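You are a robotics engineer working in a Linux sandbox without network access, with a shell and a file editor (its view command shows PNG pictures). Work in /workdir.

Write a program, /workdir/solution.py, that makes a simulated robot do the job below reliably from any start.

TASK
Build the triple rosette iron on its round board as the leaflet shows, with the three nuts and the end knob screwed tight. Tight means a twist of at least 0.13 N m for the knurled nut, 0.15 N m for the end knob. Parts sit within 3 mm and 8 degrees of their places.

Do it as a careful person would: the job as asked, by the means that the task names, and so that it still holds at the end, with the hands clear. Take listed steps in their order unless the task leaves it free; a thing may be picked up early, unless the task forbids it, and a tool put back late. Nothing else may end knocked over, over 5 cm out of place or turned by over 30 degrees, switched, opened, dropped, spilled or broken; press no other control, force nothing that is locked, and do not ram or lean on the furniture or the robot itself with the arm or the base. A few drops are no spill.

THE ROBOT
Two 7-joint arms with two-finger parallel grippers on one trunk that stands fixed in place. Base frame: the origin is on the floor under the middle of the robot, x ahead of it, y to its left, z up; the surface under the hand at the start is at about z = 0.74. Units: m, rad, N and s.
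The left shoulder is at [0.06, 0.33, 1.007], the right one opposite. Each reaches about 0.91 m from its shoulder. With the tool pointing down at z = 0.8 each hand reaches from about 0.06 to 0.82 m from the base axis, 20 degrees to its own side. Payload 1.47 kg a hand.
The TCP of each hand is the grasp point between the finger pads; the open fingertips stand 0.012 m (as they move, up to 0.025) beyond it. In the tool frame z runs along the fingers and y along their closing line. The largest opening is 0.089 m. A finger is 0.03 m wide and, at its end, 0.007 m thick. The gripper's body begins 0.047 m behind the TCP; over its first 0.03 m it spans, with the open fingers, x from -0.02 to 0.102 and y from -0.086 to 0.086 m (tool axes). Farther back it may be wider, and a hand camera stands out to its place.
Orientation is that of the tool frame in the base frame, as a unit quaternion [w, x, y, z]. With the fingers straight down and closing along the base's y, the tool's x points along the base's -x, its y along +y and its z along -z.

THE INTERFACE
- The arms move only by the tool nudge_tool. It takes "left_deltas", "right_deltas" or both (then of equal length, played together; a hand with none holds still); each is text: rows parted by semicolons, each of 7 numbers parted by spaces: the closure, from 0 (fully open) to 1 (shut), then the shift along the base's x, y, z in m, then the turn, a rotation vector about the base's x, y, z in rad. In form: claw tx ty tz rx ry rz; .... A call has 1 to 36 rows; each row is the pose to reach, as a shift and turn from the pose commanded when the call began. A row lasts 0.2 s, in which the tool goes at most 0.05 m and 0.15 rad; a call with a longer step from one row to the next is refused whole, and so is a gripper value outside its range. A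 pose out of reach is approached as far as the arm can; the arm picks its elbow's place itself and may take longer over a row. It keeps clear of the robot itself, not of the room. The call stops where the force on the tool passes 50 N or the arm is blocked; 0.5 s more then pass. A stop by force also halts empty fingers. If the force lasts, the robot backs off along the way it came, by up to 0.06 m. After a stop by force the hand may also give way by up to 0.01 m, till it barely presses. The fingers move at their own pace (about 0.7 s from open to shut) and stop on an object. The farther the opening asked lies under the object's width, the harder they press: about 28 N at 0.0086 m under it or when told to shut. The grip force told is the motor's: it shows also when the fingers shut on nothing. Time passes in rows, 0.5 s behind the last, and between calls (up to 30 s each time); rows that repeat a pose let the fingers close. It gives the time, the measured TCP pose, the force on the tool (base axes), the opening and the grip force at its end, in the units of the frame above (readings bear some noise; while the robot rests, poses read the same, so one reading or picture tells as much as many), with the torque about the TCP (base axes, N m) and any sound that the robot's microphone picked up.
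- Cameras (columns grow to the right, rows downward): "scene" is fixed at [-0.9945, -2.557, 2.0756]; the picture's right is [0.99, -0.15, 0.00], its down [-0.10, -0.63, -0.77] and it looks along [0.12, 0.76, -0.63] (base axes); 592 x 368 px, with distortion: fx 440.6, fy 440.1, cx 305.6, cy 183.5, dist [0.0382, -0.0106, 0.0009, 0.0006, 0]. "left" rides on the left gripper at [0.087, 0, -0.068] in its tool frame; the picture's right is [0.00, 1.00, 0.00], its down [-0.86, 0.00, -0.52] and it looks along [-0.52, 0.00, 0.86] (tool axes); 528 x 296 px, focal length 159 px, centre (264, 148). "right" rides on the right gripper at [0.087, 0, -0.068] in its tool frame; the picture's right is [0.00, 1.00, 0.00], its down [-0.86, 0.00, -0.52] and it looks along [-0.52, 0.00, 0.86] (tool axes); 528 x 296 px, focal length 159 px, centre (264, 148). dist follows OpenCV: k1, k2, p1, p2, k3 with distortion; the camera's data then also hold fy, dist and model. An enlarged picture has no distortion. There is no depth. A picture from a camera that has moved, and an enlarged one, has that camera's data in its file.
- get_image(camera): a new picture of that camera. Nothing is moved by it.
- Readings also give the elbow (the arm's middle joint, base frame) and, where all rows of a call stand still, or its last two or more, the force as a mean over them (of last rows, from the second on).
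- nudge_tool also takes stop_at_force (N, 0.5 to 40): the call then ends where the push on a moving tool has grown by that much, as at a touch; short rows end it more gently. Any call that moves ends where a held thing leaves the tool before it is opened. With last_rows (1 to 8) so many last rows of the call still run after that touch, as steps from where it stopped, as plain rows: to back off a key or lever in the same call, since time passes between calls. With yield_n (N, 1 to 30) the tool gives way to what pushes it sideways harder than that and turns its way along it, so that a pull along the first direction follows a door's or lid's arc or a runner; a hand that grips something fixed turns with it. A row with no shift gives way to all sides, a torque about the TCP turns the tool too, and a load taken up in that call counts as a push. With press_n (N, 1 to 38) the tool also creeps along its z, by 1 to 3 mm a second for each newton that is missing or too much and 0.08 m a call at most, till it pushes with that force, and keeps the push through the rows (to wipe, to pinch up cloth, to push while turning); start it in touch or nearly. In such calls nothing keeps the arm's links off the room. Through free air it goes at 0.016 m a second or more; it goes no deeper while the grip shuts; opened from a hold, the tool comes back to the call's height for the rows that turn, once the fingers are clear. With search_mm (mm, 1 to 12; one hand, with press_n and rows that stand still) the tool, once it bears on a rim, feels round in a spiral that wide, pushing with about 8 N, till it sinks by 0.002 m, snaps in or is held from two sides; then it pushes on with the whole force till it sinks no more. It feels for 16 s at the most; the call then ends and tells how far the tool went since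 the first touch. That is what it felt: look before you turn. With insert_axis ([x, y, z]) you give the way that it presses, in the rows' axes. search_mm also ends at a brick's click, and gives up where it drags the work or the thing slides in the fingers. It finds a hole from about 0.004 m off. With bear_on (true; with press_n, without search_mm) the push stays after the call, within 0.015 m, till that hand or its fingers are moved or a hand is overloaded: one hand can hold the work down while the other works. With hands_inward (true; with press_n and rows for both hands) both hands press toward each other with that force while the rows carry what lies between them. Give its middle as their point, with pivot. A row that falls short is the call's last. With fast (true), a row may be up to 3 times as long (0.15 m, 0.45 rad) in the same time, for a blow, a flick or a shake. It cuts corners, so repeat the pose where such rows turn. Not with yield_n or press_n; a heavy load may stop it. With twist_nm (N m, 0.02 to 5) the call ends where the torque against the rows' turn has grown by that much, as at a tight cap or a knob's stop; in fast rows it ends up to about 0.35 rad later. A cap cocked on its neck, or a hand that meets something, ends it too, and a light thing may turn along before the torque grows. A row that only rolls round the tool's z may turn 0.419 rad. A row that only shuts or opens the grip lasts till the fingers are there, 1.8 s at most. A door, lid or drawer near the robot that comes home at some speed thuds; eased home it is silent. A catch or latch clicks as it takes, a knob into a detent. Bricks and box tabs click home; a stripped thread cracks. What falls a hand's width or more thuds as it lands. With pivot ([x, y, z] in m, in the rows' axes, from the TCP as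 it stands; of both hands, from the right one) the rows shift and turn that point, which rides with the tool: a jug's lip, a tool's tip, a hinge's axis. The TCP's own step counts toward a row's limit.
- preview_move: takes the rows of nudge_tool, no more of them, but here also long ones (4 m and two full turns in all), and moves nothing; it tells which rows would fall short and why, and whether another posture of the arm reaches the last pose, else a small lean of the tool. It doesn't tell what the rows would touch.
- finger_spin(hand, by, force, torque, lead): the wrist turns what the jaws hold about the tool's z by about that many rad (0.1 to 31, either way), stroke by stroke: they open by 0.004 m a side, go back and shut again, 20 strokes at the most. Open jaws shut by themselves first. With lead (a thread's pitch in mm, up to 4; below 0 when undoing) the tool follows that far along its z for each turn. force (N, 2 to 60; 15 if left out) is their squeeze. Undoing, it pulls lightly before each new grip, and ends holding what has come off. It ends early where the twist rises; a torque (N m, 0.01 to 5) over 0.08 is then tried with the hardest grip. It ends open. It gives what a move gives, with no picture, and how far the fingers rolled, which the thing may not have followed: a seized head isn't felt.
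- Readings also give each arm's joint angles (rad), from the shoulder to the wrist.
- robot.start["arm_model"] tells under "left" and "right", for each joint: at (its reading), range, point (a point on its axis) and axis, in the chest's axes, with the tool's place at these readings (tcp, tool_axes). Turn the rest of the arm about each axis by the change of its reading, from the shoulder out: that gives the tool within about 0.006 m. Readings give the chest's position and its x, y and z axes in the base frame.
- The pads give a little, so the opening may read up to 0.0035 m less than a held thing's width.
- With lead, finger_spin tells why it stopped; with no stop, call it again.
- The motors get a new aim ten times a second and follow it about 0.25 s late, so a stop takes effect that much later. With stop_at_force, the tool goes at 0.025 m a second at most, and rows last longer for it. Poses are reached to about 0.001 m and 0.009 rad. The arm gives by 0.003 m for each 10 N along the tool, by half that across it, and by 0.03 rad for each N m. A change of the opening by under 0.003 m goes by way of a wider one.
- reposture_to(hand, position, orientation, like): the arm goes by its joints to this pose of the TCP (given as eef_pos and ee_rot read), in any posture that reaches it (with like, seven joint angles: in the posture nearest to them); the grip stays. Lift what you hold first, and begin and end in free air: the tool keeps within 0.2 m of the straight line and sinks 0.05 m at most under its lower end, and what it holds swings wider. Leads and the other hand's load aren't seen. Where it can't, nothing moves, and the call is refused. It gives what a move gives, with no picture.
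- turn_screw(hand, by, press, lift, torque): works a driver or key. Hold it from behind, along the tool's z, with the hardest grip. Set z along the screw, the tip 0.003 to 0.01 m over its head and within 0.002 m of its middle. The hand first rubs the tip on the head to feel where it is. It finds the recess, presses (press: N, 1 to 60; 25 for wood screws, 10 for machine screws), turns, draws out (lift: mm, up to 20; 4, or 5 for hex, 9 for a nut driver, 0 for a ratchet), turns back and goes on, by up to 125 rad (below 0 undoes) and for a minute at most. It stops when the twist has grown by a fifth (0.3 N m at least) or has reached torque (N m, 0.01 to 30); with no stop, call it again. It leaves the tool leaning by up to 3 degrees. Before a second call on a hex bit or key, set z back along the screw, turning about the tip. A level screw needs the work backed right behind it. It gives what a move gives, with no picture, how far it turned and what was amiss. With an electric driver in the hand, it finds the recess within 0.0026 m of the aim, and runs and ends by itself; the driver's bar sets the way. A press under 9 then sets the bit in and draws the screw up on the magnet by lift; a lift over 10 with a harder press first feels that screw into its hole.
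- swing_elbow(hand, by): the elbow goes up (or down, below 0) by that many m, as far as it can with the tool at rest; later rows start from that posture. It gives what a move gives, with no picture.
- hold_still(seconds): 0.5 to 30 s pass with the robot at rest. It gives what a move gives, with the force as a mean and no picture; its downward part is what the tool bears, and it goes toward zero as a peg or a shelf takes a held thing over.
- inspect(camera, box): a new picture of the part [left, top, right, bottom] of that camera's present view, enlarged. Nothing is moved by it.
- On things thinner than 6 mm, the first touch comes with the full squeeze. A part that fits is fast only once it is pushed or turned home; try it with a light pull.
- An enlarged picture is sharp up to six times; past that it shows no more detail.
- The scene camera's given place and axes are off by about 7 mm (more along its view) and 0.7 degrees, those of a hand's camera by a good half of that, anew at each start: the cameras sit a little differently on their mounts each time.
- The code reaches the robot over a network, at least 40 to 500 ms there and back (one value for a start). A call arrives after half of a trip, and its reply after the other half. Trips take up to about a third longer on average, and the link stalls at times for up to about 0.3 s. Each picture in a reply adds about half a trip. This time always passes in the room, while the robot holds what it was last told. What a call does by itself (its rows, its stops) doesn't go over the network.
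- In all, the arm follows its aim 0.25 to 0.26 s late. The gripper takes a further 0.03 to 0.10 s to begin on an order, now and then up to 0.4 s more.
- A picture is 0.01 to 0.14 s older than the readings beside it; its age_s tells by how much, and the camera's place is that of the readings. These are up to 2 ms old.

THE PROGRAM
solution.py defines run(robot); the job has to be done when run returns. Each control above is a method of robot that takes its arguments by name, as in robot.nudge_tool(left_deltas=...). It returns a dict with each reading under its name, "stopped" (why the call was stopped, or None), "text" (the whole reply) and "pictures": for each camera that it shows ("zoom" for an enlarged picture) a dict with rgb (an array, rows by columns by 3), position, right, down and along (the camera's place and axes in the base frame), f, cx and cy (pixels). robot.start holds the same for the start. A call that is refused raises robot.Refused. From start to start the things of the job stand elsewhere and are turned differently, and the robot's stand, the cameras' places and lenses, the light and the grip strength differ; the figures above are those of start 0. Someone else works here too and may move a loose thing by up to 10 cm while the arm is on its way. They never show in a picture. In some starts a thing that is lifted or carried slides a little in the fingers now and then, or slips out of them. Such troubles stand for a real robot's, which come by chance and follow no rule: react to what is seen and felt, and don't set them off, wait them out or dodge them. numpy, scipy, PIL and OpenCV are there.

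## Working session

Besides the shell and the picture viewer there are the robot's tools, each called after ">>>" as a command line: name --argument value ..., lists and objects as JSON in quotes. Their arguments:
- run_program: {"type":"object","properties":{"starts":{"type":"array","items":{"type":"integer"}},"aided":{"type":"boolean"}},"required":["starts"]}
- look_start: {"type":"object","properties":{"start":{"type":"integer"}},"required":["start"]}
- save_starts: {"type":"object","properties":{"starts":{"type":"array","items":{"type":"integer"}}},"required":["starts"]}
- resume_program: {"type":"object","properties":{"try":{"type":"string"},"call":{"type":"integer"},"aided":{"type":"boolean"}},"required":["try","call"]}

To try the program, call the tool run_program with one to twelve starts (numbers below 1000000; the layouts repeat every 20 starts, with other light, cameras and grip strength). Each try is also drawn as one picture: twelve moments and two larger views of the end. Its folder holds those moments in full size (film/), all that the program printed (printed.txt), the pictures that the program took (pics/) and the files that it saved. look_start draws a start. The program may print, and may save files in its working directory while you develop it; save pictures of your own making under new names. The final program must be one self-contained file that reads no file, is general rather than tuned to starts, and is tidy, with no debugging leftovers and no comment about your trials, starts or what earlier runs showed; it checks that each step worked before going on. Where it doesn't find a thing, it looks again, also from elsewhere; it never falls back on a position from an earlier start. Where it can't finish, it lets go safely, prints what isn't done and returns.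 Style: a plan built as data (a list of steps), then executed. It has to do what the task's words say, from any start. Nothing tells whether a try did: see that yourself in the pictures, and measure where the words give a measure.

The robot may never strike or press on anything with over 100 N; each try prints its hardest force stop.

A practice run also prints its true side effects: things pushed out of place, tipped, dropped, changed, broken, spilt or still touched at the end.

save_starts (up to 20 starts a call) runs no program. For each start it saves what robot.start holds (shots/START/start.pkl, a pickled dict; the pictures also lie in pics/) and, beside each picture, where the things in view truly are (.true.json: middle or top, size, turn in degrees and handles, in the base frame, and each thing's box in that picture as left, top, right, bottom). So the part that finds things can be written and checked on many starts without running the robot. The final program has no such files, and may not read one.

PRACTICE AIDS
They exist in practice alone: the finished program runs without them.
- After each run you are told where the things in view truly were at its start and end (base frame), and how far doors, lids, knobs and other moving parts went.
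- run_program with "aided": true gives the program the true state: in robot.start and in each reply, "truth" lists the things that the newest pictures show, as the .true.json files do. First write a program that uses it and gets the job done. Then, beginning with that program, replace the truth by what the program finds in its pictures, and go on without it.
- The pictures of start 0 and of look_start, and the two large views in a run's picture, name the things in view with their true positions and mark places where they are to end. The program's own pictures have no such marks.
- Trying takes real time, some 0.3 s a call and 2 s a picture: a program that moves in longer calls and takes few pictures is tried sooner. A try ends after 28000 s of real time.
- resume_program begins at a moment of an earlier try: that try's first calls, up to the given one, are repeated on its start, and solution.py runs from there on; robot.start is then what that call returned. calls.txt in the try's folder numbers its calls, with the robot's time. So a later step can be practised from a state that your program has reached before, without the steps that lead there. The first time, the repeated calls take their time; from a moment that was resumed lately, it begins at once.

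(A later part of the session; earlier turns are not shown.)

```bash
cd /workdir/dev; cat m7.py; echo -----; cat w2.py; echo -----; cat v14.py; echo ----; cat v13.py; echo; cat m1.py
```

```text
_TN = {'nut': 'knurl', 'end knob': 'end k', 'stem': 'three'}
_find = Bench.find_again
def _found(self, part):
    _find(self, part)
    kind = part.shape.kind; name = _TN.get(kind.name, kind.name[:5])
    ts = [(t['tilt'], t['centre']) for t in _CALLS[2] or [] if t['name'][:5] == name and np.hypot(*(t['centre'][:2] - part.pose[:2, 3])) < 0.06]
    note('CHECK', kind.name, round(np.degrees(part.shape.tilt or tilt_of(part.pose))), ts, 'r', apart(part.pose, self.board.pose), 'z', part.pose[2, 3] - self.scene.table)
Bench.find_again = _found
_PENDING = []
_come_over = Job.come_over
def _slipping(job, hand, part, inside, place):
    if _PENDING and hand.held:
        rng = _PENDING.pop()
        seat = job.placing(hand, part, hand.inside, place)[1]
        tool = shifted(job.board.pose @ seat @ inverse(hand.inside), z=place.entry - place.seat[2, 3] + 0.024)
        goal = job.cleared(hand, hand.eased(turned(tool, -part.shape.stroke / 2)))
        path = job.route(hand, goal)
        limit = 0.125 if rng.random() < 0.6 else 9
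        cut = int(rng.choice([i for i, p in enumerate(path) if i > 0 and apart(p @ hand.inside, job.board.pose) < limit]))
        path = path + [path[-1]] * 3
        if cut > 4: hand.follow(path[:cut - 3], rest=0); path = path[cut - 3:]; cut = 3
        aim = hand.pose; opened = 1 - (hand.width + 0.008) / FULL_OPENING
        note('DROP', part.shape.name, (inverse(job.board.pose) @ path[cut] @ hand.inside)[:3, 3])
        hand.held = None
        hand.send([(p[:3, 3] - aim[:3, 3], rotvec_between(aim, p), opened if i >= cut else hand.closure) for i, p in enumerate(path[:cut + 3])])
        hand.held = part
        hand.send([(np.zeros(3), np.zeros(3))] * 4)
        note('NOT DROPPED')
    return _come_over(job, hand, part, inside, place)
Job.come_over = _slipping
def _set_on(job, place):
    job.fit(place)
    for hand in job.hands:
        if hand.held: hand.release(); hand.move(shifted(hand.pose, z=0.02))
def _topple(job, part, rng):
    for _ in range(2):
        grips = [g for g in carrying_grips(part.shape, False) if abs(g.pose[2, 0] + 0.3) < 0.05]
        way = job.best_way(part, [g._replace(sweep=[make_pose((0, 0, 0.075)) @ g.pose @ make_pose(rotvec=(0, a, 0)) for a in (0.8, 1.6)]) for g in grips])
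        if not way: return note('NOWAY')
        _, hand, grip = way
        origin = part.pose.copy(); job.pick(part, hand, grip._replace(sweep=()))
        corners = [hand.pose, shifted(hand.pose, z=0.075)] + [origin @ p for p in grip.sweep]
        hand.go([p for a, b in zip(corners, corners[1:]) for p in hand.line(a, b)])
        note('DROP'); hand.release(); part.lose(); job.find_again(part)
        if part.shape.tilt: return
def run(robot):
    robot, job = _begin(robot)
    plan = make_plan()
    for step in plan[:2]: job.carry_out(step)
    rng = np.random.default_rng(int(abs(job.board.pose[0, 3]) * 1e7))
    for k, step in enumerate(plan[2:]):
        note('CASE', step.arguments[0].shape.name)
        _PENDING[:] = [rng] if rng.random() < (0.0 if k < 3 else 0.4 if k == 3 else 0.9) else []
        try:
            if k in (0, 1, 2, 7) and rng.random() < 0.45:
                _PENDING.clear(); part = job.loose(step.arguments[0].shape)[0]
                try: _topple(job, part, rng)
                except Moved as e: note('TROUBLE x: topple', e); e.part.lose()
                except Trouble as e:
                    note('TROUBLE x: topple', e)
                    for hand in job.hands:
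                        if hand.held: hand.release(); part.lose()
            job.carry_out(step._replace(action=_set_on)); note('SET'); _dump(job, f'next{k + 3}', k + 3)
        except GaveUp as e:
            note('GAVEUP', e); job.leave()
            if k < 4: break
            bad = [p for p in job.scene.parts if p.lost or p.shape.tilt] or job.loose(step.arguments[0].shape)[:1]
            for part in bad:
                if part.pose is not None: job.scene.clutter = np.vstack([job.scene.clutter, part.columns()])
                part.shape = replace(part.shape.kind); part.pose = part.last_place = None
            if k in (7, 8): break
    job.leave()
-----
"""kinematic test of standing fallen parts up"""
from mock import *
runs=sorted(glob.glob('../runs/02[23]_*'))
def fit_upto(job,n):
    used=[]
    for step in make_plan()[2:2+n]:
        pl=step.arguments[0]; part=[p for p in job.scene.parts if p.shape is pl.shape and p.seat is None][0]
        part.seat=pl.seat; part.pose=job.board.pose@pl.seat
def find_again(s,part):
    k=part.shape.kind; h=s.last
    if h.sweep:
        R=h.sweep[-1]@inverse(h.pose); M=s.origin@R@part.shape.rest; z=M[:3,2]; t=np.arccos(z[2])
        rest=max(r for r in (0,*k.rests) if r<t)
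        part.shape=k.tilted(rest) if rest else k; part.pose=upright(*part.last_place[:2],s.scene.table,np.arctan2(z[1],z[0])); s.seq+='T%.1f '%rest
    else: part.pose=s.spot; s.seq+='M '
    for hand in s.hands: s.rise(hand,0.22)
MJob.find_again=find_again
pk=MJob.pick
def pick(s,part,hand,g): s.last=g; s.origin=part.pose.copy(); pk(s,part,hand,g); s.seq+=hand.side[0]+'F'*bool(g.width!=part.shape.width)
MJob.pick=pick
sf=MJob.set_aside
def set_aside(s,h,w): p=h.held; sf(s,h,w); s.spot=p.pose
MJob.set_aside=set_aside
seed=int(sys.argv[1]); res=[]
for i in range(20):
  for rep in range(int(sys.argv[2])):
    rng=np.random.default_rng(seed*1000+i*20+rep); job=load(runs[i]); sc=job.scene; job.seq=''; job.stepname=''; LOG.clear(); t=time.time()
    kind=rng.choice([NUT,NUT,NUT,NUT,KNOB,GRIP]); n={NUT:4+rng.integers(3),GRIP:8,KNOB:9}[kind]; fit_upto(job,n)
    part=[p for p in sc.parts if p.shape is kind and p.seat is None][0]
    tilt=rng.choice((0,)*(kind is NUT)+kind.rests); part.shape=kind.tilted(tilt) if tilt else kind; p0=part.pose[:2,3].copy()
    while True:
        xy=p0+(job.board.pose[:2,3]-p0)*rng.uniform(0,0.7)+rng.normal(0,0.06,2)
        part.pose=upright(*xy,sc.table,rng.uniform(0,7))
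        room=sc.columns(part.pose[None,:3,3],[part])[0].min(initial=1)-part.shape.radius
        if room>0 and cdist(xy[None],sc.bare).min()<0.04:
            if tilt==np.pi/2 and rng.random()<0.6:
                q=part.pose
                for _ in range(100):
                    n_=q@upright(0,0.002)
                    if sc.columns(apply(n_,part.shape.hull),[part])[0].min(initial=1)<0 or cdist(n_[None,:2,3],sc.bare).min()>0.04: break
                    q=n_
                part.pose=q; xy=q[:2,3]; room=sc.columns(q[None,:3,3],[part])[0].min(initial=1)-part.shape.radius
            break
    for hand in job.hands: job.rise(hand,0.3)
    job.mishaps=[]; r='ok'
    try:
        job.restore()
        if not (job.taking(part,make_plan()[2+n].arguments[0]) or job.taking(part)): r='FAIL not takeable'
    except (GaveUp,Trouble) as e: r='FAIL '+str(e)
    res.append(r=='ok')
    if r!='ok' or len(sys.argv)>3 or time.time()-t>15: print(i,rep,kind.name,round(tilt,2),xy,'room %.3f'%room,'dboard %.3f'%apart(part.pose,job.board.pose),job.seq,r,'cpu %.0f'%(time.time()-t),flush=True)
print(np.mean(res),len(res))
-----
from v13 import *
job=load2(sorted(glob.glob('../runs/033_start317/state*'))[-1]); part=job.loose(NUT)[0]; t=time.time(); w=job.taking(part); print(w.cost,w.hand.side,w.grip.room,np.arcsin(w.grip.pose[2,0]),time.time()-t)
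job=load2(sorted(glob.glob('../runs/033_start317/state*'))[0])
for k in (2,3,8):
  for tilt in (np.pi,2.45):
    part=job.scene.parts[k]; kind=part.shape.kind; part.shape=kind.tilted(tilt,0.3); t=time.time(); w=job.tipping(part)
    print(kind.name,tilt,part.shape.width,part.shape.waist,len(list(tipping_grips(part.shape,kind.releases[0]))),w and (w.cost,np.arcsin(w.grip.pose[2,0]),np.arcsin(w.grip.sweep[-1][2,0])),time.time()-t); part.shape=kind
----
from mock import *
import collections
def load2(st):
    run=st.rsplit('/',1)[0]; d=pickle.load(open(st,'rb'))
    job=MJob(types.SimpleNamespace(start=pickle.load(open(run+'/start_small.pkl','rb'))))
    sc=job.scene; sc.table, sc.clutter, sc.bare = d['table'], d['clutter'], d['bare']
    for part,(n,p,f) in zip(sc.parts,d['parts']): part.pose,part.seat=p,f
    for h,(m,c,k,ins,pose,op,j) in zip(job.hands,d['hands']): h.pose,h.opening,h.joints,h.job=pose,op,list(j),job
    job.stat=dict(roll=0,reach=1,bend=9,clear=(1,)); return job
if __name__=='__main__':
  job=load2(sorted(glob.glob('../runs/033_start317/state*'))[-1]); sc=job.scene
  part=job.loose(NUT)[0]; print(part.pose[:3,3]); c=sc.clutter; n=c[np.abs(c[:,1]-part.pose[1,3])<0.006]; print(n[:8])
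  for hand in job.hands:
    best=[]
    for g in carrying_grips(NUT,True):
        p=part.pose@g.pose; po=hand.posture(p); o=over(part,g,HOVER)
        best.append((round(job.room(hand,p,g.width+g.play,[part]),3),hand.reaches(p),hand.reaches(o),round(yaw_of(p),2),round(np.arcsin(g.pose[2,0]),2),round(po.spare,3),round(po.bend,2),round(hand.roll_at(p),2)))
    print(hand.side); [print(*b) for b in sorted(best,reverse=True)[:6]]; [print(*b) for b in sorted([b for b in best if b[1]],reverse=True)[:6]]


def run(robot):
    robot, job = _begin(robot)
    plan = make_plan()[_STATE['next'] if _STATE else 0:]
    try:
        while plan:
            job.carry_out(plan[0])
            note("done:", plan.pop(0).name)
            _dump(job, f'next{12 - len(plan)}', 12 - len(plan))
    except GaveUp as trouble:
        print(f"stopping, as {trouble}; not done: " + "; ".join(step.name for step in plan))
    finally:
        job.leave()
    if len(job.scene.fitted()) > 3 and job.board.pose is not None:
        hand = min(job.hands, key=lambda h: apart(upright(*h.shoulder), job.board.pose))
        job.travel(hand, job.cleared(hand, seen_from(job.board.pose[:3, 3] + (0, 0, 0.08), hand.azimuth(job.board.pose) + 3.14, 0.3, 0.3)))
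        hand.look(BOARD.box(job.board.pose, 0.03))
```

```bash
cd /workdir/dev; cat mock.py; cat build.py; cat final.py; cat sum6.py; ls ../runs | tail -30
```

```text
"""kinematic dry run of the planner on saved surveys"""
from util import *
import pickle,sys,time,types
LOG=[]
S.note=lambda *a: LOG.append(a); S._truth_of=lambda h:''; S.print=lambda *a: LOG.append(('PRINT',)+a)
class MHand(Hand):
    def __init__(s,robot,side): super().__init__(robot,side); s.joints=list(s.joints); s.t=0
    def send(s,rows,**o):
        base=s.pose.copy(); prev=base
        assert 0<len(rows)<=36
        for r in rows:
            p=make_pose(rotvec=r[1])@base; p[:3,3]=base[:3,3]+r[0]
            d=np.linalg.norm(p[:3,3]-prev[:3,3]); a=np.linalg.norm(rotvec_between(prev,p))
            assert d<=0.048 and (a<=0.1499 or (d<1e-6 and a<0.419)),(d,a)
            s.joints[6]+=s.roll_sign*(wrap(yaw_of(p)-yaw_of(prev))-wrap(s.azimuth(p)-s.azimuth(prev)))
            s.job.stat['roll']=max(s.job.stat['roll'],abs(s.joints[6])); s.job.stat['reach']=min(s.job.stat['reach'],s.posture(p).spare); s.job.stat['bend']=min(s.job.stat['bend'],s.posture(p).bend)
            if s.job.travelling and (d>1e-5 or a>1e-5):
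                for m in (prev*.5+p*.5,p):
                    c=s.job.scene.clearance(s.points(m,s.opening),[s.held])
                    if c<min(s.job.allow-0.001,0.012) and c<s.job.stat['clear'][0]: s.job.stat['clear']=(round(c,4),round(s.job.allow,4),s.job.stepname[:30],m[:3,3].round(3))
            prev=p; s.t+=0.2
        s.pose=p; s.t+=0.7
        c=rows[-1][2] if len(rows[-1])>2 else s.closure
        s.opening=(1-c)*FULL_OPENING
        for part in s.job.scene.known():
            if part is s.held or part is s.job.target: s.opening=max(s.opening,s.job.w)
        s.reply={'stopped':'twist' if o.get('twist_nm',0.13)!=0.13 else None,'text':'',s.side+'_torque':[0,0,0],s.side+'_grip_force':0}
        return s.reply
    def wound_up(s): return False
    def raise_elbow(s): pass
    def lower(s,depth,force):
        if s.held: depth-=0.005+(s.held.shape.thread if force==6 else 0)
        return super().lower(depth,force)
S.Hand=MHand
class MJob(Job):
    travelling=False; target=None
    def route(s,hand,goal):
        s.allow=min(s.scene.clearance(hand.points(p,hand.opening),[hand.held]) for p in (hand.pose,goal)); s.travelling=True
        return super().route(hand,goal)
    def travel(s,hand,goal): super().travel(hand,goal); s.travelling=False
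    def pick(s,part,hand,grip): s.target=part; s.w=grip.width; super().pick(part,hand,grip); s.target=None
    def measure(s,*a): pass
    def measure_board(s,*a): pass
    def measure_held(s,*a): pass
    def measure_fitted(s,*a): return np.eye(4)
def load(run):
    d=pickle.load(open(sorted(glob.glob(run+'/state_*_cal.pkl'))[0],'rb'))
    job=MJob(types.SimpleNamespace(start=pickle.load(open(run+'/start_small.pkl','rb'))))
    sc=job.scene; sc.table, sc.clutter, sc.bare = d['table'], d['clutter'], d['bare']
    for part,(n,p,f) in zip(sc.parts,d['parts']): part.pose=p
    for h,(m,c,k,ins,pose,op,j) in zip(job.hands,d['hands']): h.pose,h.opening,h.joints,h.job=pose,op,list(j),job
    job.stat=dict(roll=0,reach=1,bend=9,clear=(1,)); return job
def perturb(job,rng,k):
    sc=job.scene
    for part in rng.choice(sc.parts[1:],k,replace=False):
        for _ in range(200):
            p=turned(shifted(part.pose,*rng.uniform(0.03,0.1)*direction(rng.uniform(0,7))),rng.uniform(-3,3))
            room=sc.columns(p[None,:3,3],[part])[0].min(initial=1)-part.shape.radius
            if room>0.015 and cdist(p[None,:2,3],sc.bare).min()<0.02: part.pose=p; break
if __name__=='__main__':
    k=int(sys.argv[1]); seed=int(sys.argv[2]); runs=sorted(glob.glob('../runs/02[23]_*'))
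    for i in map(int,sys.argv[3:]):
        job=load(runs[i]); LOG.clear(); t=time.time(); perturb(job,np.random.default_rng(seed*100+i),k); res='ok'
        try:
            for step in make_plan()[2:]: job.stepname=step.name; job.carry_out(step)
            job.leave()
        except GaveUp as e: res='FAIL '+step.name+' '+str([l[1] for l in LOG if l[0]=='PRINT'][-1:])
        g=' '.join((l[1][:3]+l[2][0]+('' if not l[4] else str(l[4])[1:])) if l[0]=='grasp' else '>' for l in LOG if l[0] in('grasp','set aside'))
        print(i,res,g,'| roll %.2f reach %.3f bend %.2f'%(job.stat['roll'],job.stat['reach'],job.stat['bend']),job.stat['clear'] if job.stat['clear'][0]<1 else '','cpu %.0f'%(time.time()-t),sum(l[0]=='PRINT' for l in LOG) or '',flush=True)
"""build.py main.py [state.pkl] -> solution.py (dev)"""
import sys,glob,base64,pickle
src=''.join(open(f).read() for f in sorted(glob.glob('/workdir/dev/src/*.py'))).replace('    print("done:", plan','    note("done:", plan').replace('print(f"{step.name}: ','note("TROUBLE", f"{step.name}: ')+open('/workdir/dev/rec.py').read()
if len(sys.argv)>2:
    st=pickle.load(open('/workdir/shots/4/start.pkl','rb'))
    src+='\n_STATE=_pickle.loads(_b64.b64decode(%r))\n'%base64.b64encode(open(sys.argv[2],'rb').read())
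    run=sys.argv[2].rsplit('/',1)[0]
    src+='_START=_pickle.loads(_b64.b64decode(%r))\n'%base64.b64encode(open(run+'/start_small.pkl','rb').read())
    print('resume at call',pickle.load(open(sys.argv[2],'rb'))['call'])
else: src+='\n_STATE=None\n'
src+='''
def _begin(robot):
    robot = _Counting(robot)
    if _STATE:
        robot.start = {**_START, **{k: v for k, v in robot.start.items() if k != 'pictures'}}
    small = {k: v for k, v in robot.start.items() if k not in ('truth',)}
    small['pictures'] = {c: {k: v for k, v in p.items() if k != 'rgb'} for c, p in small['pictures'].items()}
    _pickle.dump(small, open('start_small.pkl', 'wb'))
    job = Job(robot)
    if _STATE:
        _load(job, _STATE)
        for h, d in zip(job.hands, _STATE['hands']): h.pose, h.opening, h.joints = d[4:]
    return robot, job
'''
src+=open(sys.argv[1]).read()
open('/workdir/solution.py','w').write(src); compile(src,'s','exec')
"""src without the dev notes -> solution.py"""
import glob,re
src=''.join(open(f).read() for f in sorted(glob.glob('/workdir/dev/src/*.py')))
src=''.join(l for l in src.splitlines(True) if not re.match(r'\s*note\(',l))
assert 'note(' not in src and '_truth' not in src and '.index' not in src
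src=re.sub(r'\n+(# -{20,})',r'\n\n\n\1',src)
open('/workdir/solution.py','w').write(src); compile(src,'s','exec')
print(len(src.splitlines()),'lines; longest',max(map(len,src.splitlines())))
import sys,re,glob
for f in sorted(glob.glob('/workdir/runs/%s*/log.txt'%sys.argv[1])):
    out=[]; last=''
    for l in open(f):
        if l[0]!='[': continue
        n,r=re.match(r'\[(\d+) \d+s\] (.*)',l).groups()
        w=r.split()
        if r.startswith('CASE'): s='\n %s %s:'%(n,r[5:11])
        elif r.startswith('DROP'): s='DROP'
        elif r.startswith('CHECK'): m=re.search(r' (\d+) \[(?:\((\d+))?.* r (\S+) z (\S+)',r); s='@%s/%s(r%.0f z%.0f)'%(*m.groups()[:2],1000*float(m[3]),1000*float(m[4]))
        elif r.startswith('locate'): m=re.search(r'(\d\.\d+) \S+ \[',r); s='q%.2f'%float(m[1]) if m else 'q?'
        elif r.startswith('grasp'): s='%s%s'%(w[-4][0],w[-2])
        elif r.startswith('tip '): s='T'+w[1]
        elif r.startswith('set aside'): s='M'
        elif r=='SET': s='OK'
        elif re.match('TROUBLE|GAVEUP|UNWIND|ABORT|NOT DR',r): s='{%s %s}'%(n,re.sub(r'TROUBLE .*?: ','',r)[:56]); s='{%s moved}'%n if 'not where' in s else s
        else: continue
        if s!=last: out.append(s)
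        last=s
    print('==',f.split('/')[-2],' '.join(out))
031_start200
031_start201
031_start202
031_start203
031_start204
031_start205
031_start207
031_start208
031_start211
031_start217
032_start300
032_start301
032_start302
032_start303
032_start304
032_start305
032_start306
032_start307
032_start308
032_start309
032_start310
032_start311
033_start312
033_start313
033_start314
033_start315
033_start316
033_start317
033_start318
033_start319
```

```bash
cd /workdir/dev; sed -e 's/kind=rng.choice(\[NUT,NUT,NUT,NUT,KNOB,GRIP\]); n={NUT:4+rng.integers(3),GRIP:8,KNOB:9}\[kind\]/kind=[HEART,FLOWER,CLOVER,GUARD][(i+rep)%4]; n={HEART:0,FLOWER:1,CLOVER:2,GUARD:7}[kind]/' -e 's/tilt=rng.choice((0,)\*(kind is NUT)+kind.rests); part.shape=kind.tilted(tilt) if tilt else kind/tilt=np.pi if kind is GUARD else 2.43; part.shape=kind.tilted(tilt,rng.uniform(0,6.28)*(kind.period>0))/' w2.py > w4.py; timeout 550 python w4.py 1 2 v
```

```text
0 0 heart mould 2.43 [0.697 0.256] room 0.967 dboard 0.277 lM lT0.0  ok cpu 2
0 1 flower mould 2.43 [0.566 0.228] room 0.971 dboard 0.213 lT0.0  ok cpu 0
1 0 flower mould 2.43 [ 0.436 -0.011] room 0.971 dboard 0.240 lT0.0  ok cpu 0
1 1 clover mould 2.43 [0.771 0.017] room 0.971 dboard 0.218 rM rT0.0  ok cpu 1
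2 0 clover mould 2.43 [0.587 0.127] room 0.024 dboard 0.211 lM rT0.0  ok cpu 1
2 1 heat guard 3.14 [ 0.404 -0.19 ] room 0.976 dboard 0.202 rM rT0.0  ok cpu 30
3 0 heat guard 3.14 [ 0.395 -0.088] room 0.976 dboard 0.196 rM rT0.0  ok cpu 29
3 1 heart mould 2.43 [0.548 0.204] room 0.019 dboard 0.176 lM lT0.0  ok cpu 1
4 0 heart mould 2.43 [0.822 0.364] room 0.966 dboard 0.244 lM lT0.0  ok cpu 2
4 1 flower mould 2.43 [0.424 0.223] room 0.040 dboard 0.294 lM lT0.0  ok cpu 3
5 0 flower mould 2.43 [0.433 0.023] room 0.971 dboard 0.201 rM lT0.0  ok cpu 2
5 1 clover mould 2.43 [0.447 0.058] room 0.971 dboard 0.219 lT0.0  ok cpu 0
6 0 clover mould 2.43 [0.564 0.177] room 0.017 dboard 0.211 lM lT0.0  ok cpu 1Traceback (most recent call last):
  File "/workdir/dev/w4.py", line 51, in <module>
    if r!='ok' or len(sys.argv)>3 or time.time()-t>15: print(i,rep,kind.name,round(tilt,2),xy,'room %.3f'%room,'dboard %.3f'%apart(part.pose,job.board.pose),job.seq,r,'cpu %.0f'%(time.time()-t),flush=True)
                                                                                                                             ~~~~~^^^^^^^^^^^^^^^^^^^^^^^^^^
  File "src", line 94, in apart
TypeError: 'NoneType' object is not subscriptable
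```

```bash
cd /workdir/dev; sed -i -e "s/'dboard %.3f'%apart(part.pose,job.board.pose),//" w4.py; sed -i 's/^for i in range(20):/for i in range(6,20):/' w4.py; timeout 550 python w4.py 1 2 v
```

```text
6 0 clover mould 2.43 [0.564 0.177] room 0.017 lM lT0.0  ok cpu 1
6 1 heat guard 3.14 [ 0.661 -0.076] room 0.002 rM rM rM rM rM r FAIL the heat guard does not stay upright cpu 397
7 0 heat guard 3.14 [ 0.493 -0.23 ] room 0.976 rM rT0.0  ok cpu 36
7 1 heart mould 2.43 [0.671 0.14 ] room 0.965 lM lT0.0  ok cpu 2
8 0 heart mould 2.43 [0.552 0.08 ] room 0.964 lM rT0.0  ok cpu 1
8 1 flower mould 2.43 [0.587 0.177] room 0.971 lM lT0.0  ok cpu 1
9 0 flower mould 2.43 [0.668 0.148] room 0.017 lT0.0  ok cpu 0
9 1 clover mould 2.43 [0.457 0.123] room 0.019 lT0.0  ok cpu 1
10 0 clover mould 2.43 [0.784 0.193] room 0.971 lM lT0.0  ok cpu 1
10 1 heat guard 3.14 [ 0.497 -0.251] room 0.029 rM rT0.0  ok cpu 72
```

```bash
cd /workdir/dev; pkill -f w4.py; python build.py m7.py
```

```text
(no output)
```

>>> run_program --starts '[320,321,322,323,324,325,326,327]' --aided true

```text
start 320: the program ran to its end; ended at 2234 s after 984 calls; force stops 0; side effects: none; picture: runs/034_start320/film.png
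truly, at the start (base frame, m): rosette board middle [0.582, 0.015, 0.754], turned -92.0 degrees; heart batter mould middle [0.614, 0.228, 0.759], turned 84.0 degrees; flower batter mould middle [0.561, 0.31, 0.759], turned -113.0 degrees; clover batter mould middle [0.491, 0.181, 0.759], turned 151.0 degrees; three-armed stem middle [0.62, -0.174, 0.812], turned -102.0 degrees; heat guard middle [0.625, -0.334, 0.747], turned 54.0 degrees; wooden grip middle [0.409, -0.039, 0.78], turned 14.0 degrees; knurled nut middle [0.599, 0.151, 0.747], turned 21.0 degrees; knurled nut middle [0.411, 0.037, 0.747], turned 20.0 degrees; knurled nut middle [0.483, -0.294, 0.747], turned 3.0 degrees; end knob middle [0.433, -0.241, 0.75], turned -153.0 degrees; piston rod middle [0.555, -0.408, 0.798], turned 90.0 degrees; pump spring middle [0.635, -0.41, 0.762], turned 90.0 degrees
truly, at the end (base frame, m): rosette board middle [0.582, 0.015, 0.754], turned -92.0 degrees; heart batter mould middle [0.632, 0.014, 0.78], turned -92.0 degrees; flower batter mould middle [0.556, 0.063, 0.78], turned -152.0 degrees; clover batter mould middle [0.553, -0.03, 0.78], turned 89.0 degrees; three-armed stem middle [0.594, 0.016, 0.857], turned -91.0 degrees; heat guard middle [0.582, 0.016, 0.834], turned 157.0 degrees; wooden grip middle [0.582, 0.017, 0.881], turned 34.0 degrees; knurled nut middle [0.556, 0.063, 0.802], turned -155.0 degrees; knurled nut middle [0.553, -0.03, 0.802], turned 31.0 degrees; knurled nut middle [0.636, 0.014, 0.802], turned -174.0 degrees; end knob middle [0.582, 0.016, 0.939], turned -16.0 degrees; guide bush middle [0.42, -0.59, 0.751], turned 90.0 degrees; wheel spacer middle [0.475, 0.57, 0.745], turned 134.0 degrees; thumb nut middle [0.53, 0.505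, 0.75], turned 90.0 degrees; wheel spacer middle [0.475, 0.63, 0.745], turned 123.0 degrees; pump lid middle [0.535, -0.53, 0.751], turned -90.0 degrees

start 321: the program ran to its end; ended at 440 s after 176 calls; force stops 0; side effects: none; picture: runs/034_start321/film.png
truly, at the start (base frame, m): rosette board middle [0.615, -0.171, 0.754], turned 37.0 degrees; heart batter mould middle [0.707, 0.019, 0.759], turned -91.0 degrees; flower batter mould middle [0.479, 0.071, 0.759], turned 172.0 degrees; clover batter mould middle [0.685, 0.15, 0.759], turned 71.0 degrees; three-armed stem middle [0.754, -0.45, 0.812], turned 100.0 degrees; heat guard middle [0.513, -0.392, 0.747], turned -178.0 degrees; wooden grip middle [0.442, -0.34, 0.78], turned 100.0 degrees; knurled nut middle [0.566, 0.131, 0.747], turned -21.0 degrees; knurled nut middle [0.44, -0.138, 0.747], turned 62.0 degrees; knurled nut middle [0.654, -0.436, 0.747], turned 84.0 degrees; end knob middle [0.606, -0.401, 0.75], turned 10.0 degrees; piston rod middle [0.605, -0.558, 0.798], turned 90.0 degrees; pump spring middle [0.685, -0.56, 0.762], turned 90.0 degrees; pump lid middle [0.585, -0.68, 0.751], turned -90.0 degrees; guide bush middle [0.47, -0.74, 0.751], turned 90.0 degrees; pump body middle [0.695, -0.68, 0.806], turned -90.0 degrees
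truly, at the end (base frame, m): rosette board middle [0.615, -0.171, 0.754], turned 37.0 degrees; heart batter mould middle [0.585, -0.129, 0.78], turned 37.0 degrees; flower batter mould middle [0.514, -0.075, 0.756], turned -60.0 degrees; clover batter mould middle [0.685, 0.15, 0.759], turned 71.0 degrees; three-armed stem middle [0.754, -0.45, 0.812], turned 100.0 degrees; heat guard middle [0.513, -0.392, 0.747], turned -178.0 degrees; wooden grip middle [0.442, -0.34, 0.78], turned 100.0 degrees; knurled nut middle [0.566, 0.131, 0.747], turned -21.0 degrees; knurled nut middle [0.44, -0.138, 0.747], turned 62.0 degrees; knurled nut middle [0.654, -0.436, 0.747], turned 84.0 degrees; end knob middle [0.606, -0.401, 0.75], turned 10.0 degrees; wheel spacer middle [0.525, 0.48, 0.745], turned 123.0 degrees; wheel spacer middle [0.525, 0.42, 0.745], turned 134.0 degrees; wheel spacer middle [0.525, 0.54, 0.745], turned 112.0 degrees

start 322: the program ran to its end; ended at 2199 s after 894 calls; force stops 0; side effects: none; picture: runs/034_start322/film.png
truly, at the start (base frame, m): rosette board middle [0.541, -0.019, 0.754], turned -84.0 degrees; heart batter mould middle [0.339, 0.148, 0.759], turned -80.0 degrees; flower batter mould middle [0.448, 0.144, 0.759], turned -43.0 degrees; clover batter mould middle [0.462, 0.268, 0.759], turned -24.0 degrees; three-armed stem middle [0.593, -0.217, 0.812], turned -78.0 degrees; heat guard middle [0.362, -0.192, 0.747], turned -81.0 degrees; wooden grip middle [0.584, -0.386, 0.78], turned -134.0 degrees; knurled nut middle [0.382, -0.041, 0.747], turned 96.0 degrees; knurled nut middle [0.477, -0.164, 0.747], turned -37.0 degrees; end knob middle [0.408, -0.392, 0.75], turned 178.0 degrees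; piston rod middle [0.455, -0.458, 0.798], turned 90.0 degrees; pump spring middle [0.535, -0.46, 0.762], turned 90.0 degrees; pump body middle [0.545, -0.58, 0.806], turned -90.0 degrees; pump lid middle [0.435, -0.58, 0.751], turned -90.0 degrees; rosette iron leaflet middle [0.783, -0.097, 0.873], turned -90.0 degrees; guide bush middle [0.32, -0.64, 0.751], turned 90.0 degrees
truly, at the end (base frame, m): rosette board middle [0.541, -0.019, 0.754], turned -84.0 degrees; heart batter mould middle [0.593, -0.015, 0.78], turned -84.0 degrees; flower batter mould middle [0.511, 0.024, 0.78], turned -86.0 degrees; clover batter mould middle [0.52, -0.07, 0.78], turned -85.0 degrees; three-armed stem middle [0.535, -0.011, 0.857], turned 36.0 degrees; heat guard middle [0.543, -0.022, 0.834], turned -47.0 degrees; wooden grip middle [0.543, -0.022, 0.881], turned 176.0 degrees; knurled nut middle [0.596, -0.015, 0.802], turned 144.0 degrees; knurled nut middle [0.511, 0.024, 0.802], turned -58.0 degrees; end knob middle [0.542, -0.021, 0.939], turned -149.0 degrees; wheel spacer middle [0.375, 0.52, 0.745], turned 134.0 degrees; piston rod middle [0.455, -0.458, 0.798], turned 90.0 degrees; thumb nut middle [0.43, 0.455, 0.75], turned 90.0 degrees; guide bush middle [0.32, -0.64, 0.751], turned 90.0 degrees; pump lid middle [0.435, -0.58, 0.751], turned -90.0 degrees; end bush middle [0.5, 0.455, 0.745], turned 101.0 degrees

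start 323: the program ran to its end; ended at 1480 s after 683 calls; force stops 0; side effects: none; picture: runs/034_start323/film.png
truly, at the start (base frame, m): rosette board middle [0.604, -0.023, 0.754], turned 103.0 degrees; heart batter mould middle [0.509, 0.234, 0.759], turned -109.0 degrees; flower batter mould middle [0.619, 0.248, 0.759], turned 115.0 degrees; clover batter mould middle [0.782, 0.182, 0.759], turned -69.0 degrees; three-armed stem middle [0.53, -0.351, 0.812], turned -90.0 degrees; heat guard middle [0.413, -0.055, 0.747], turned -50.0 degrees; wooden grip middle [0.508, -0.23, 0.78], turned 82.0 degrees; knurled nut middle [0.429, 0.206, 0.747], turned -18.0 degrees; knurled nut middle [0.427, 0.097, 0.747], turned 12.0 degrees; knurled nut middle [0.597, -0.255, 0.747], turned -70.0 degrees; end knob middle [0.699, -0.233, 0.75], turned -57.0 degrees; piston rod middle [0.555, -0.458, 0.798], turned 90.0 degrees; pump spring middle [0.635, -0.46, 0.762], turned 90.0 degrees; rosette iron leaflet middle [0.849, -0.113, 0.873], turned -92.0 degrees
truly, at the end (base frame, m): rosette board middle [0.606, -0.023, 0.754], turned 103.0 degrees; heart batter mould middle [0.557, -0.034, 0.78], turned 103.0 degrees; flower batter mould middle [0.643, -0.063, 0.78], turned 103.0 degrees; clover batter mould middle [0.623, 0.028, 0.78], turned -78.0 degrees; three-armed stem middle [0.611, -0.012, 0.857], turned -18.0 degrees; heat guard middle [0.607, -0.023, 0.834], turned 33.0 degrees; wooden grip middle [0.607, -0.023, 0.881], turned 8.0 degrees; knurled nut middle [0.643, -0.063, 0.802], turned -95.0 degrees; knurled nut middle [0.554, -0.034, 0.802], turned -47.0 degrees; knurled nut middle [0.593, -0.132, 0.75], turned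 -86.0 degrees; end knob middle [0.607, -0.023, 0.939], turned -95.0 degrees; wheel spacer middle [0.475, 0.52, 0.745], turned 134.0 degrees; guide bush middle [0.42, -0.64, 0.751], turned 90.0 degrees; wheel spacer middle [0.475, 0.58, 0.745], turned 123.0 degrees; docker frame middle [0.6, 0.624, 0.842], turned -90.0 degrees; thumb nut middle [0.53, 0.455, 0.75], turned 90.0 degrees

start 324: the program ran to its end; ended at 1545 s after 604 calls; force stops 0; side effects: none; picture: runs/034_start324/film.png
truly, at the start (base frame, m): rosette board middle [0.545, 0.104, 0.754], turned -97.0 degrees; heart batter mould middle [0.7, 0.344, 0.759], turned -38.0 degrees; flower batter mould middle [0.435, 0.32, 0.759], turned 28.0 degrees; clover batter mould middle [0.56, 0.307, 0.759], turned 104.0 degrees; three-armed stem middle [0.623, -0.091, 0.812], turned 24.0 degrees; heat guard middle [0.414, -0.35, 0.747], turned -25.0 degrees; wooden grip middle [0.392, -0.038, 0.78], turned -107.0 degrees; knurled nut middle [0.336, 0.054, 0.747], turned -107.0 degrees; knurled nut middle [0.363, 0.132, 0.747], turned 119.0 degrees; knurled nut middle [0.452, -0.065, 0.747], turned 51.0 degrees; end knob middle [0.481, -0.29, 0.75], turned -166.0 degrees; piston rod middle [0.505, -0.358, 0.798], turned 90.0 degrees; pump spring middle [0.585, -0.36, 0.762], turned 90.0 degrees; pump lid middle [0.485, -0.48, 0.751], turned -90.0 degrees; pump body middle [0.595, -0.48, 0.806], turned -90.0 degrees
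truly, at the end (base frame, m): rosette board middle [0.545, 0.104, 0.754], turned -97.0 degrees; heart batter mould middle [0.596, 0.097, 0.78], turned -97.0 degrees; flower batter mould middle [0.525, 0.154, 0.78], turned 22.0 degrees; clover batter mould middle [0.513, 0.061, 0.78], turned 82.0 degrees; three-armed stem middle [0.542, 0.115, 0.857], turned 22.0 degrees; heat guard middle [0.547, 0.104, 0.834], turned 42.0 degrees; wooden grip middle [0.391, 0.076, 0.78], turned -3.0 degrees; knurled nut middle [0.32, 0.035, 0.751], turned 174.0 degrees; knurled nut middle [0.525, 0.154, 0.802], turned 127.0 degrees; knurled nut middle [0.599, 0.097, 0.802], turned 90.0 degrees; end knob middle [0.481, -0.29, 0.75], turned -166.0 degrees; guide bush middle [0.37, -0.54, 0.751], turned 90.0 degrees; pump lid middle [0.485, -0.48, 0.751], turned -90.0 degrees; piston rod middle [0.505, -0.358, 0.798], turned 90.0 degrees

start 325: the program ran to its end; ended at 321 s after 147 calls; force stops 0; side effects: ri flower on the floor; picture: runs/034_start325/film.png
truly, at the start (base frame, m): rosette board middle [0.591, -0.107, 0.754], turned -91.0 degrees; heart batter mould middle [0.337, 0.005, 0.759], turned 6.0 degrees; flower batter mould middle [0.379, 0.12, 0.759], turned -126.0 degrees; clover batter mould middle [0.502, 0.085, 0.759], turned -108.0 degrees; three-armed stem middle [0.508, -0.332, 0.812], turned 96.0 degrees; heat guard middle [0.633, -0.318, 0.747], turned -1.0 degrees; wooden grip middle [0.393, -0.347, 0.78], turned -109.0 degrees; knurled nut middle [0.342, -0.059, 0.747], turned 127.0 degrees; knurled nut middle [0.459, -0.201, 0.747], turned 62.0 degrees; knurled nut middle [0.405, -0.109, 0.747], turned -12.0 degrees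; end knob middle [0.399, -0.293, 0.75], turned 26.0 degrees; piston rod middle [0.505, -0.508, 0.798], turned 90.0 degrees; pump spring middle [0.585, -0.51, 0.762], turned 90.0 degrees; pump body middle [0.595, -0.63, 0.806], turned -90.0 degrees; pump lid middle [0.485, -0.63, 0.751], turned -90.0 degrees; guide bush middle [0.37, -0.69, 0.751], turned 90.0 degrees
truly, at the end (base frame, m): rosette board middle [0.591, -0.107, 0.754], turned -91.0 degrees; heart batter mould middle [0.641, -0.107, 0.78], turned -91.0 degrees; flower batter mould middle [0.285, 0.294, 0.016], turned -118.0 degrees; clover batter mould middle [0.502, 0.085, 0.759], turned -108.0 degrees; three-armed stem middle [0.508, -0.332, 0.812], turned 96.0 degrees; heat guard middle [0.633, -0.318, 0.747], turned -1.0 degrees; wooden grip middle [0.393, -0.347, 0.78], turned -109.0 degrees; knurled nut middle [0.342, -0.059, 0.747], turned 127.0 degrees; knurled nut middle [0.459, -0.201, 0.747], turned 62.0 degrees; knurled nut middle [0.405, -0.109, 0.747], turned -12.0 degrees; end knob middle [0.399, -0.293, 0.75], turned 26.0 degrees; docker frame middle [0.55, 0.574, 0.842], turned -90.0 degrees; wheel spacer middle [0.425, 0.47, 0.745], turned 134.0 degrees; wheel spacer middle [0.425, 0.53, 0.745], turned 123.0 degrees; wheel spacer middle [0.425, 0.59, 0.745], turned 112.0 degrees; piston rod middle [0.505, -0.508, 0.798], turned 90.0 degrees

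start 326: the program ran to its end; ended at 384 s after 191 calls; force stops 0; side effects: none; picture: runs/034_start326/film.png
truly, at the start (base frame, m): rosette board middle [0.605, 0.037, 0.754], turned -90.0 degrees; heart batter mould middle [0.751, 0.305, 0.759], turned -97.0 degrees; flower batter mould middle [0.502, 0.199, 0.759], turned 2.0 degrees; clover batter mould middle [0.623, 0.213, 0.759], turned -78.0 degrees; three-armed stem middle [0.676, -0.26, 0.812], turned 7.0 degrees; heat guard middle [0.54, -0.145, 0.747], turned 38.0 degrees; wooden grip middle [0.464, -0.133, 0.78], turned 19.0 degrees; knurled nut middle [0.418, 0.111, 0.747], turned -82.0 degrees; knurled nut middle [0.442, 0.0, 0.747], turned 68.0 degrees; knurled nut middle [0.387, -0.05, 0.747], turned 51.0 degrees; end knob middle [0.507, -0.265, 0.75], turned -68.0 degrees; piston rod middle [0.555, -0.408, 0.798], turned 90.0 degrees; pump spring middle [0.635, -0.41, 0.762], turned 90.0 degrees
truly, at the end (base frame, m): rosette board middle [0.605, 0.037, 0.754], turned -90.0 degrees; heart batter mould middle [0.656, 0.036, 0.78], turned -90.0 degrees; flower batter mould middle [0.579, 0.083, 0.78], turned -30.0 degrees; clover batter mould middle [0.623, 0.478, 0.759], turned 69.0 degrees; three-armed stem middle [0.676, -0.26, 0.812], turned 7.0 degrees; heat guard middle [0.54, -0.145, 0.747], turned 38.0 degrees; wooden grip middle [0.464, -0.133, 0.78], turned 19.0 degrees; knurled nut middle [0.418, 0.111, 0.747], turned -82.0 degrees; knurled nut middle [0.442, 0.0, 0.747], turned 68.0 degrees; knurled nut middle [0.387, -0.05, 0.747], turned 51.0 degrees; end knob middle [0.507, -0.265, 0.75], turned -68.0 degrees; guide bush middle [0.42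, -0.59, 0.751], turned 90.0 degrees; wheel spacer middle [0.475, 0.57, 0.745], turned 134.0 degrees; thumb nut middle [0.53, 0.505, 0.75], turned 90.0 degrees; wheel spacer middle [0.475, 0.63, 0.745], turned 123.0 degrees; pump lid middle [0.535, -0.53, 0.751], turned -90.0 degrees

start 327: the program ran to its end; ended at 285 s after 121 calls; force stops 0; side effects: none; picture: runs/034_start327/film.png
truly, at the start (base frame, m): rosette board middle [0.454, -0.071, 0.754], turned 69.0 degrees; heart batter mould middle [0.625, 0.167, 0.759], turned -108.0 degrees; flower batter mould middle [0.513, 0.128, 0.759], turned 65.0 degrees; clover batter mould middle [0.332, 0.18, 0.759], turned -159.0 degrees; three-armed stem middle [0.477, -0.343, 0.812], turned 125.0 degrees; heat guard middle [0.311, -0.25, 0.747], turned -148.0 degrees; wooden grip middle [0.318, -0.415, 0.78], turned 170.0 degrees; knurled nut middle [0.295, -0.081, 0.747], turned 74.0 degrees; knurled nut middle [0.263, -0.125, 0.747], turned 93.0 degrees; end knob middle [0.322, -0.332, 0.75], turned 104.0 degrees; piston rod middle [0.405, -0.508, 0.798], turned 90.0 degrees; pump spring middle [0.485, -0.51, 0.762], turned 90.0 degrees; pump body middle [0.495, -0.63, 0.806], turned -90.0 degrees; pump lid middle [0.385, -0.63, 0.751], turned -90.0 degrees; guide bush middle [0.27, -0.69, 0.751], turned 90.0 degrees; rosette iron leaflet middle [0.749, -0.144, 0.873], turned -87.0 degrees
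truly, at the end (base frame, m): rosette board middle [0.454, -0.071, 0.754], turned 69.0 degrees; heart batter mould middle [0.666, 0.411, 0.752], turned 163.0 degrees; flower batter mould middle [0.513, 0.128, 0.759], turned 65.0 degrees; clover batter mould middle [0.332, 0.18, 0.759], turned -159.0 degrees; three-armed stem middle [0.477, -0.343, 0.812], turned 125.0 degrees; heat guard middle [0.311, -0.25, 0.747], turned -148.0 degrees; wooden grip middle [0.318, -0.415, 0.78], turned 170.0 degrees; knurled nut middle [0.295, -0.081, 0.747], turned 74.0 degrees; end knob middle [0.322, -0.332, 0.75], turned 104.0 degrees; docker frame middle [0.45, 0.574, 0.842], turned -90.0 degrees; piston rod middle [0.405, -0.508, 0.798], turned 90.0 degrees; wheel spacer middle [0.325, 0.47, 0.745], turned 134.0 degrees; thumb nut middle [0.38, 0.405, 0.75], turned 90.0 degrees; pump spring middle [0.485, -0.51, 0.762], turned 90.0 degrees; pump lid middle [0.385, -0.63, 0.751], turned -90.0 degrees; end bush middle [0.45, 0.405, 0.745], turned 101.0 degrees
```

```bash
cd /workdir/dev; python sum6.py 034
```

```text
== 034_start320 
 50 heart : l-0.3 DROP q0.90 q0.79 @0/0(r135 z0) l-0.3 DROP q0.89 q0.87 @0/0(r155 z0) l0.55 OK 
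 129 flower: l-0.0 OK 
 154 clover: l-0.0 OK 
 177 stem: r-0.0 DROP {190 NOT DROPPED} OK 
 203 nut: r-0.0 {216 moved} q0.94 q0.89 @0/0(r324 z0) r-0.0 OK 
 253 nut: l-0.0 DROP {266 moved} q0.70 q0.95 @180/180(r171 z0) l-0.2 T1.1 q0.77 q0.93 @90/90(r174 z0) l-0.2 T1.1 q0.93 q0.71 @21/0(r173 z1) l-0.0 {362 the nut stops 6 mm too high} {373 the nut stops 5 mm too high} {382 the nut stops 11 mm too high} OK 
 393 nut: l-0.0 DROP {406 moved} q0.79 q0.95 @180/180(r152 z0) r-0.0 M {437 moved} q0.87 q0.69 @163/90(r172 z0) r0.3 {469 moved} q0.72 q0.63 @72/90(r166 z0) l0.55 {488 moved} q0.70 q0.65 @60/90(r168 z0) l0.3 {507 moved} q0.63 q0.94 @90/90(r168 z0) r-0.5 M {533 UNWIND right [1.801, 1.684, -1.665, 1.536, 1.211, 1.829,} {535 moved} q0.70 q0.94 @180/180(r185 z0) l-0.0 M q0.72 q0.90 @180/180(r236 z0) l-0.3 T1.0 q0.74 q0.91 @180/180(r247 z0) l-0.3 T1.0 q0.83 q0.93 @90/90(r245 z0) l-0.4 T0.9 q0.92 q0.95 @0/0(r244 z0) l-0.0 {678 moved} q0.92 q0.95 @0/0(r241 z0) l-0.0 OK 
 713 heat g: r0.55 OK 
 742 wooden: l-0.0 DROP {758 moved} q0.87 q0.95 @104/104(r138 z0) l-0.0 M q0.66 q0.94 @90/88(r232 z0) l-0.8 {807 moved} q0.91 q0.79 @90/88(r232 z0) l0.73 T-0.8 q0.57 q0.82 @0/0(r229 z0) l-0.0 OK 
 870 end kn: r-0.0 DROP {883 moved} q0.96 @180/180(r156 z0) r0.6 T-0.7 q0.95 q0.90 @90/90(r155 z0) r0.6 T-0.7 q1.00 q0.97 @0/0(r155 z0) r-0.0 OK
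== 034_start321 
 51 heart : r0.3 OK 
 77 flower: r-0.3 DROP q0.81 q0.51 q0.16 q0.34 q0.10 q0.00 q0.03 q0.78 q0.49 q0.08 q0.00 q0.03 q0.48 q0.25 q0.00 q0.80 q0.51 q0.13 q0.00 q0.15 q0.00 q0.38 {175 GAVEUP the flower mould is nowhere to be found}
== 034_start322 
 51 heart : l-0.0 OK 
 77 flower: l-0.0 OK 
 100 clover: l-0.0 {114 moved} q1.00 q0.90 @0/0(r216 z0) r-0.0 OK 
 151 stem: r-0.0 {154 moved} q0.95 q0.90 @0/0(r260 z0) r-0.0 DROP {185 NOT DROPPED} {197 the stem stops 9 mm too high} {208 the stem stops 13 mm too high} OK 
 219 nut: r-0.0 DROP {232 moved} q0.75 q0.95 @180/180(r133 z0) r-0.0 M q0.75 q0.96 @180/180(r184 z0) l-0.0 M {290 moved} q0.73 q0.93 @180/180(r162 z0) r-0.2 T1.1 q0.79 q0.65 @101/90(r166 z0) l0.03 {344 moved} q0.82 q0.63 @59/90(r168 z0) r-0.13 T0.63 q0.92 q0.94 @0/0(r177 z0) l-0.0 OK 
 412 nut: l-0.0 DROP {428 moved} q0.86 @0/0(r94 z20) r-0.0 OK 
 468 nut: r-0.0 DROP {482 moved} q0.88 q0.96 @180/180(r179 z0) r-0.2 T1.1 q0.80 q0.66 @163/90(r184 z0) l-0.53 {530 moved} q0.85 q0.64 @41/90(r184 z0) l-0.39 T0.06 q0.90 q0.83 @0/0(r189 z0) l-0.0 OK 
 604 heat g: l-0.3 {615 topple the left hand was stopped on its way: stopped in } q0.91 q0.92 @0/0(r288 z0) r0.55 OK 
 657 wooden: r-0.0 DROP {670 moved} q0.56 q0.95 @90/88(r204 z0) l-0.0 M {702 the wooden grip does not reach the table} M {704 the wooden grip does not reach the table} M {706 the wooden grip does not reach the table} M {708 the wooden grip does not reach the table} M {710 the wooden grip does not reach the table} M {711 moved} q0.62 q0.97 @90/92(r279 z0) r-0.44 T1.09 q0.96 q0.89 @0/0(r280 z0) l-0.0 OK 
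 780 end kn: r-0.0 DROP {794 moved} q0.85 q0.80 @90/90(r192 z0) l0.55 M q0.82 q0.77 @90/90(r208 z0) l0.6 T-0.7 q0.98 q0.93 @0/0(r208 z0) l-0.0 OK
== 034_start323 {28 UNWIND right [3.012, -0.859, -2.225, 1.398, -0.696, 1.22} 
 54 heart : l-0.0 OK 
 80 flower: l-0.0 OK 
 106 clover: l0.3 OK 
 130 stem: r-0.0 OK 
 157 nut: l-0.0 DROP {172 moved} q0.79 q0.88 @180/180(r75 z19) l-0.0 {201 moved} q0.75 q0.89 @180/180(r78 z20) l-0.0 M q0.74 q0.93 @180/180(r196 z0) l-0.3 T1.0 q0.74 q0.93 @90/90(r190 z0) l0.7 {281 moved} q0.74 q0.93 @90/90(r191 z0) l-0.8 T0.5 q0.96 q0.93 @0/0(r189 z0) r-0.0 {338 moved} q0.93 q0.89 @0/0(r194 z0) r-0.0 {366 moved} q0.90 q0.89 @0/0(r150 z0) l-0.0 OK 
 407 nut: r-0.0 {422 moved} q0.66 q0.93 @180/180(r248 z0) l-0.2 T1.1 q0.94 q0.95 @0/0(r235 z0) r-0.0 OK 
 495 nut: r-0.0 DROP {511 moved} q0.93 q0.88 @34/34(r111 z0) {526 no hand can take the fallen nut} {526 GAVEUP it went wrong too often} 
 527 heat g: r0.55 DROP {539 moved} q0.94 q0.88 @0/0(r185 z0) r0.55 OK 
 574 wooden: r-0.0 DROP {586 moved} q0.91 @24/23(r58 z25) r-0.0 {610 the fingers met something beside the wooden grip} r0.85 OK 
 636 end kn: r-0.0 DROP {648 moved} q1.00 q0.97 @0/0(r195 z0) r-0.0 OK
== 034_start324 
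 50 heart : l-0.0 OK 
 75 flower: l-0.0 OK 
 99 clover: l-0.0 OK 
 122 stem: r-0.0 OK 
 148 nut: l-0.0 DROP {161 moved} q0.74 q0.92 @180/180(r83 z20) r-0.0 M q0.71 q0.95 @180/180(r186 z0) r-0.0 M q0.74 q0.94 @180/180(r205 z0) l-0.2 T1.1 q0.94 q0.88 @0/0(r229 z0) r-0.0 {282 moved} q0.85 q0.88 @8/0(r187 z-1) r-0.0 OK 
 322 nut: l-0.0 OK 
 347 nut: r-0.0 {358 moved} q0.79 q0.92 @90/90(r236 z0) r-0.14 {380 moved} q0.79 q0.92 @90/90(r236 z0) r-0.35 {401 moved} q0.81 q0.91 @90/90(r236 z0) r-0.35 {426 moved} q0.82 q0.94 @90/90(r236 z0) r-0.35 {445 moved} q0.78 q0.95 @90/90(r236 z0) r-0.35 {464 moved} q0.74 q0.66 @90/90(r236 z0) r0.06 {483 moved} q0.78 q0.95 @90/90(r236 z0) r-0.35 {504 moved} q0.71 q0.93 @90/90(r236 z0) r-0.35 {523 moved} {523 GAVEUP it went wrong too often} 
 524 heat g: r0.55 OK 
 548 wooden: l-0.0 DROP {562 moved} q0.92 q0.97 @90/88(r156 z0) l0.73 T-0.8 {591 the left hand falls short} {592 the left hand falls short} {593 the left hand falls short} {594 the left hand falls short} {595 the left hand falls short} {596 the left hand falls short} {597 the left hand falls short} {598 the left hand falls short} {598 GAVEUP it went wrong too often} {598 UNWIND left [2.948, -0.883, -1.635, 2.161, -1.323, 1.902} {601 UNWIND left [3.047, -0.506, -1.873, 2.187, -1.114, 1.573}
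== 034_start325 
 51 heart : r-0.0 OK 
 72 flower: r-0.3 DROP q0.13 q0.03 q0.43 q0.28 q0.00 q0.33 q0.02 q0.12 q0.07 q0.12 q0.02 q0.29 q0.25 q0.13 q0.00 q0.15 q0.08 {143 GAVEUP the flower mould is nowhere to be found} {143 UNWIND right [-3.012, -0.696, 1.824, 1.215, 0.869, 1.981}
== 034_start326 
 50 heart : l-0.0 {60 moved} q0.89 q0.82 @0/0(r294 z0) l-0.0 OK 
 95 flower: l-0.0 OK 
 121 clover: l-0.3 DROP q0.00 q0.03 q0.27 q0.00 q0.16 q0.14 q0.07 q0.44 q0.18 q0.00 q0.11 q0.28 q0.15 q0.13 q0.00 q0.44 q0.14 {190 GAVEUP the clover mould is nowhere to be found}
== 034_start327 
 51 heart : l-0.3 DROP q0.08 q0.12 q0.10 q0.32 q0.35 q0.11 q0.38 q0.25 q0.00 q0.19 q0.00 q0.33 q0.18 q0.23 q0.00 q0.10 q0.00 {120 GAVEUP the heart mould is nowhere to be found}
```

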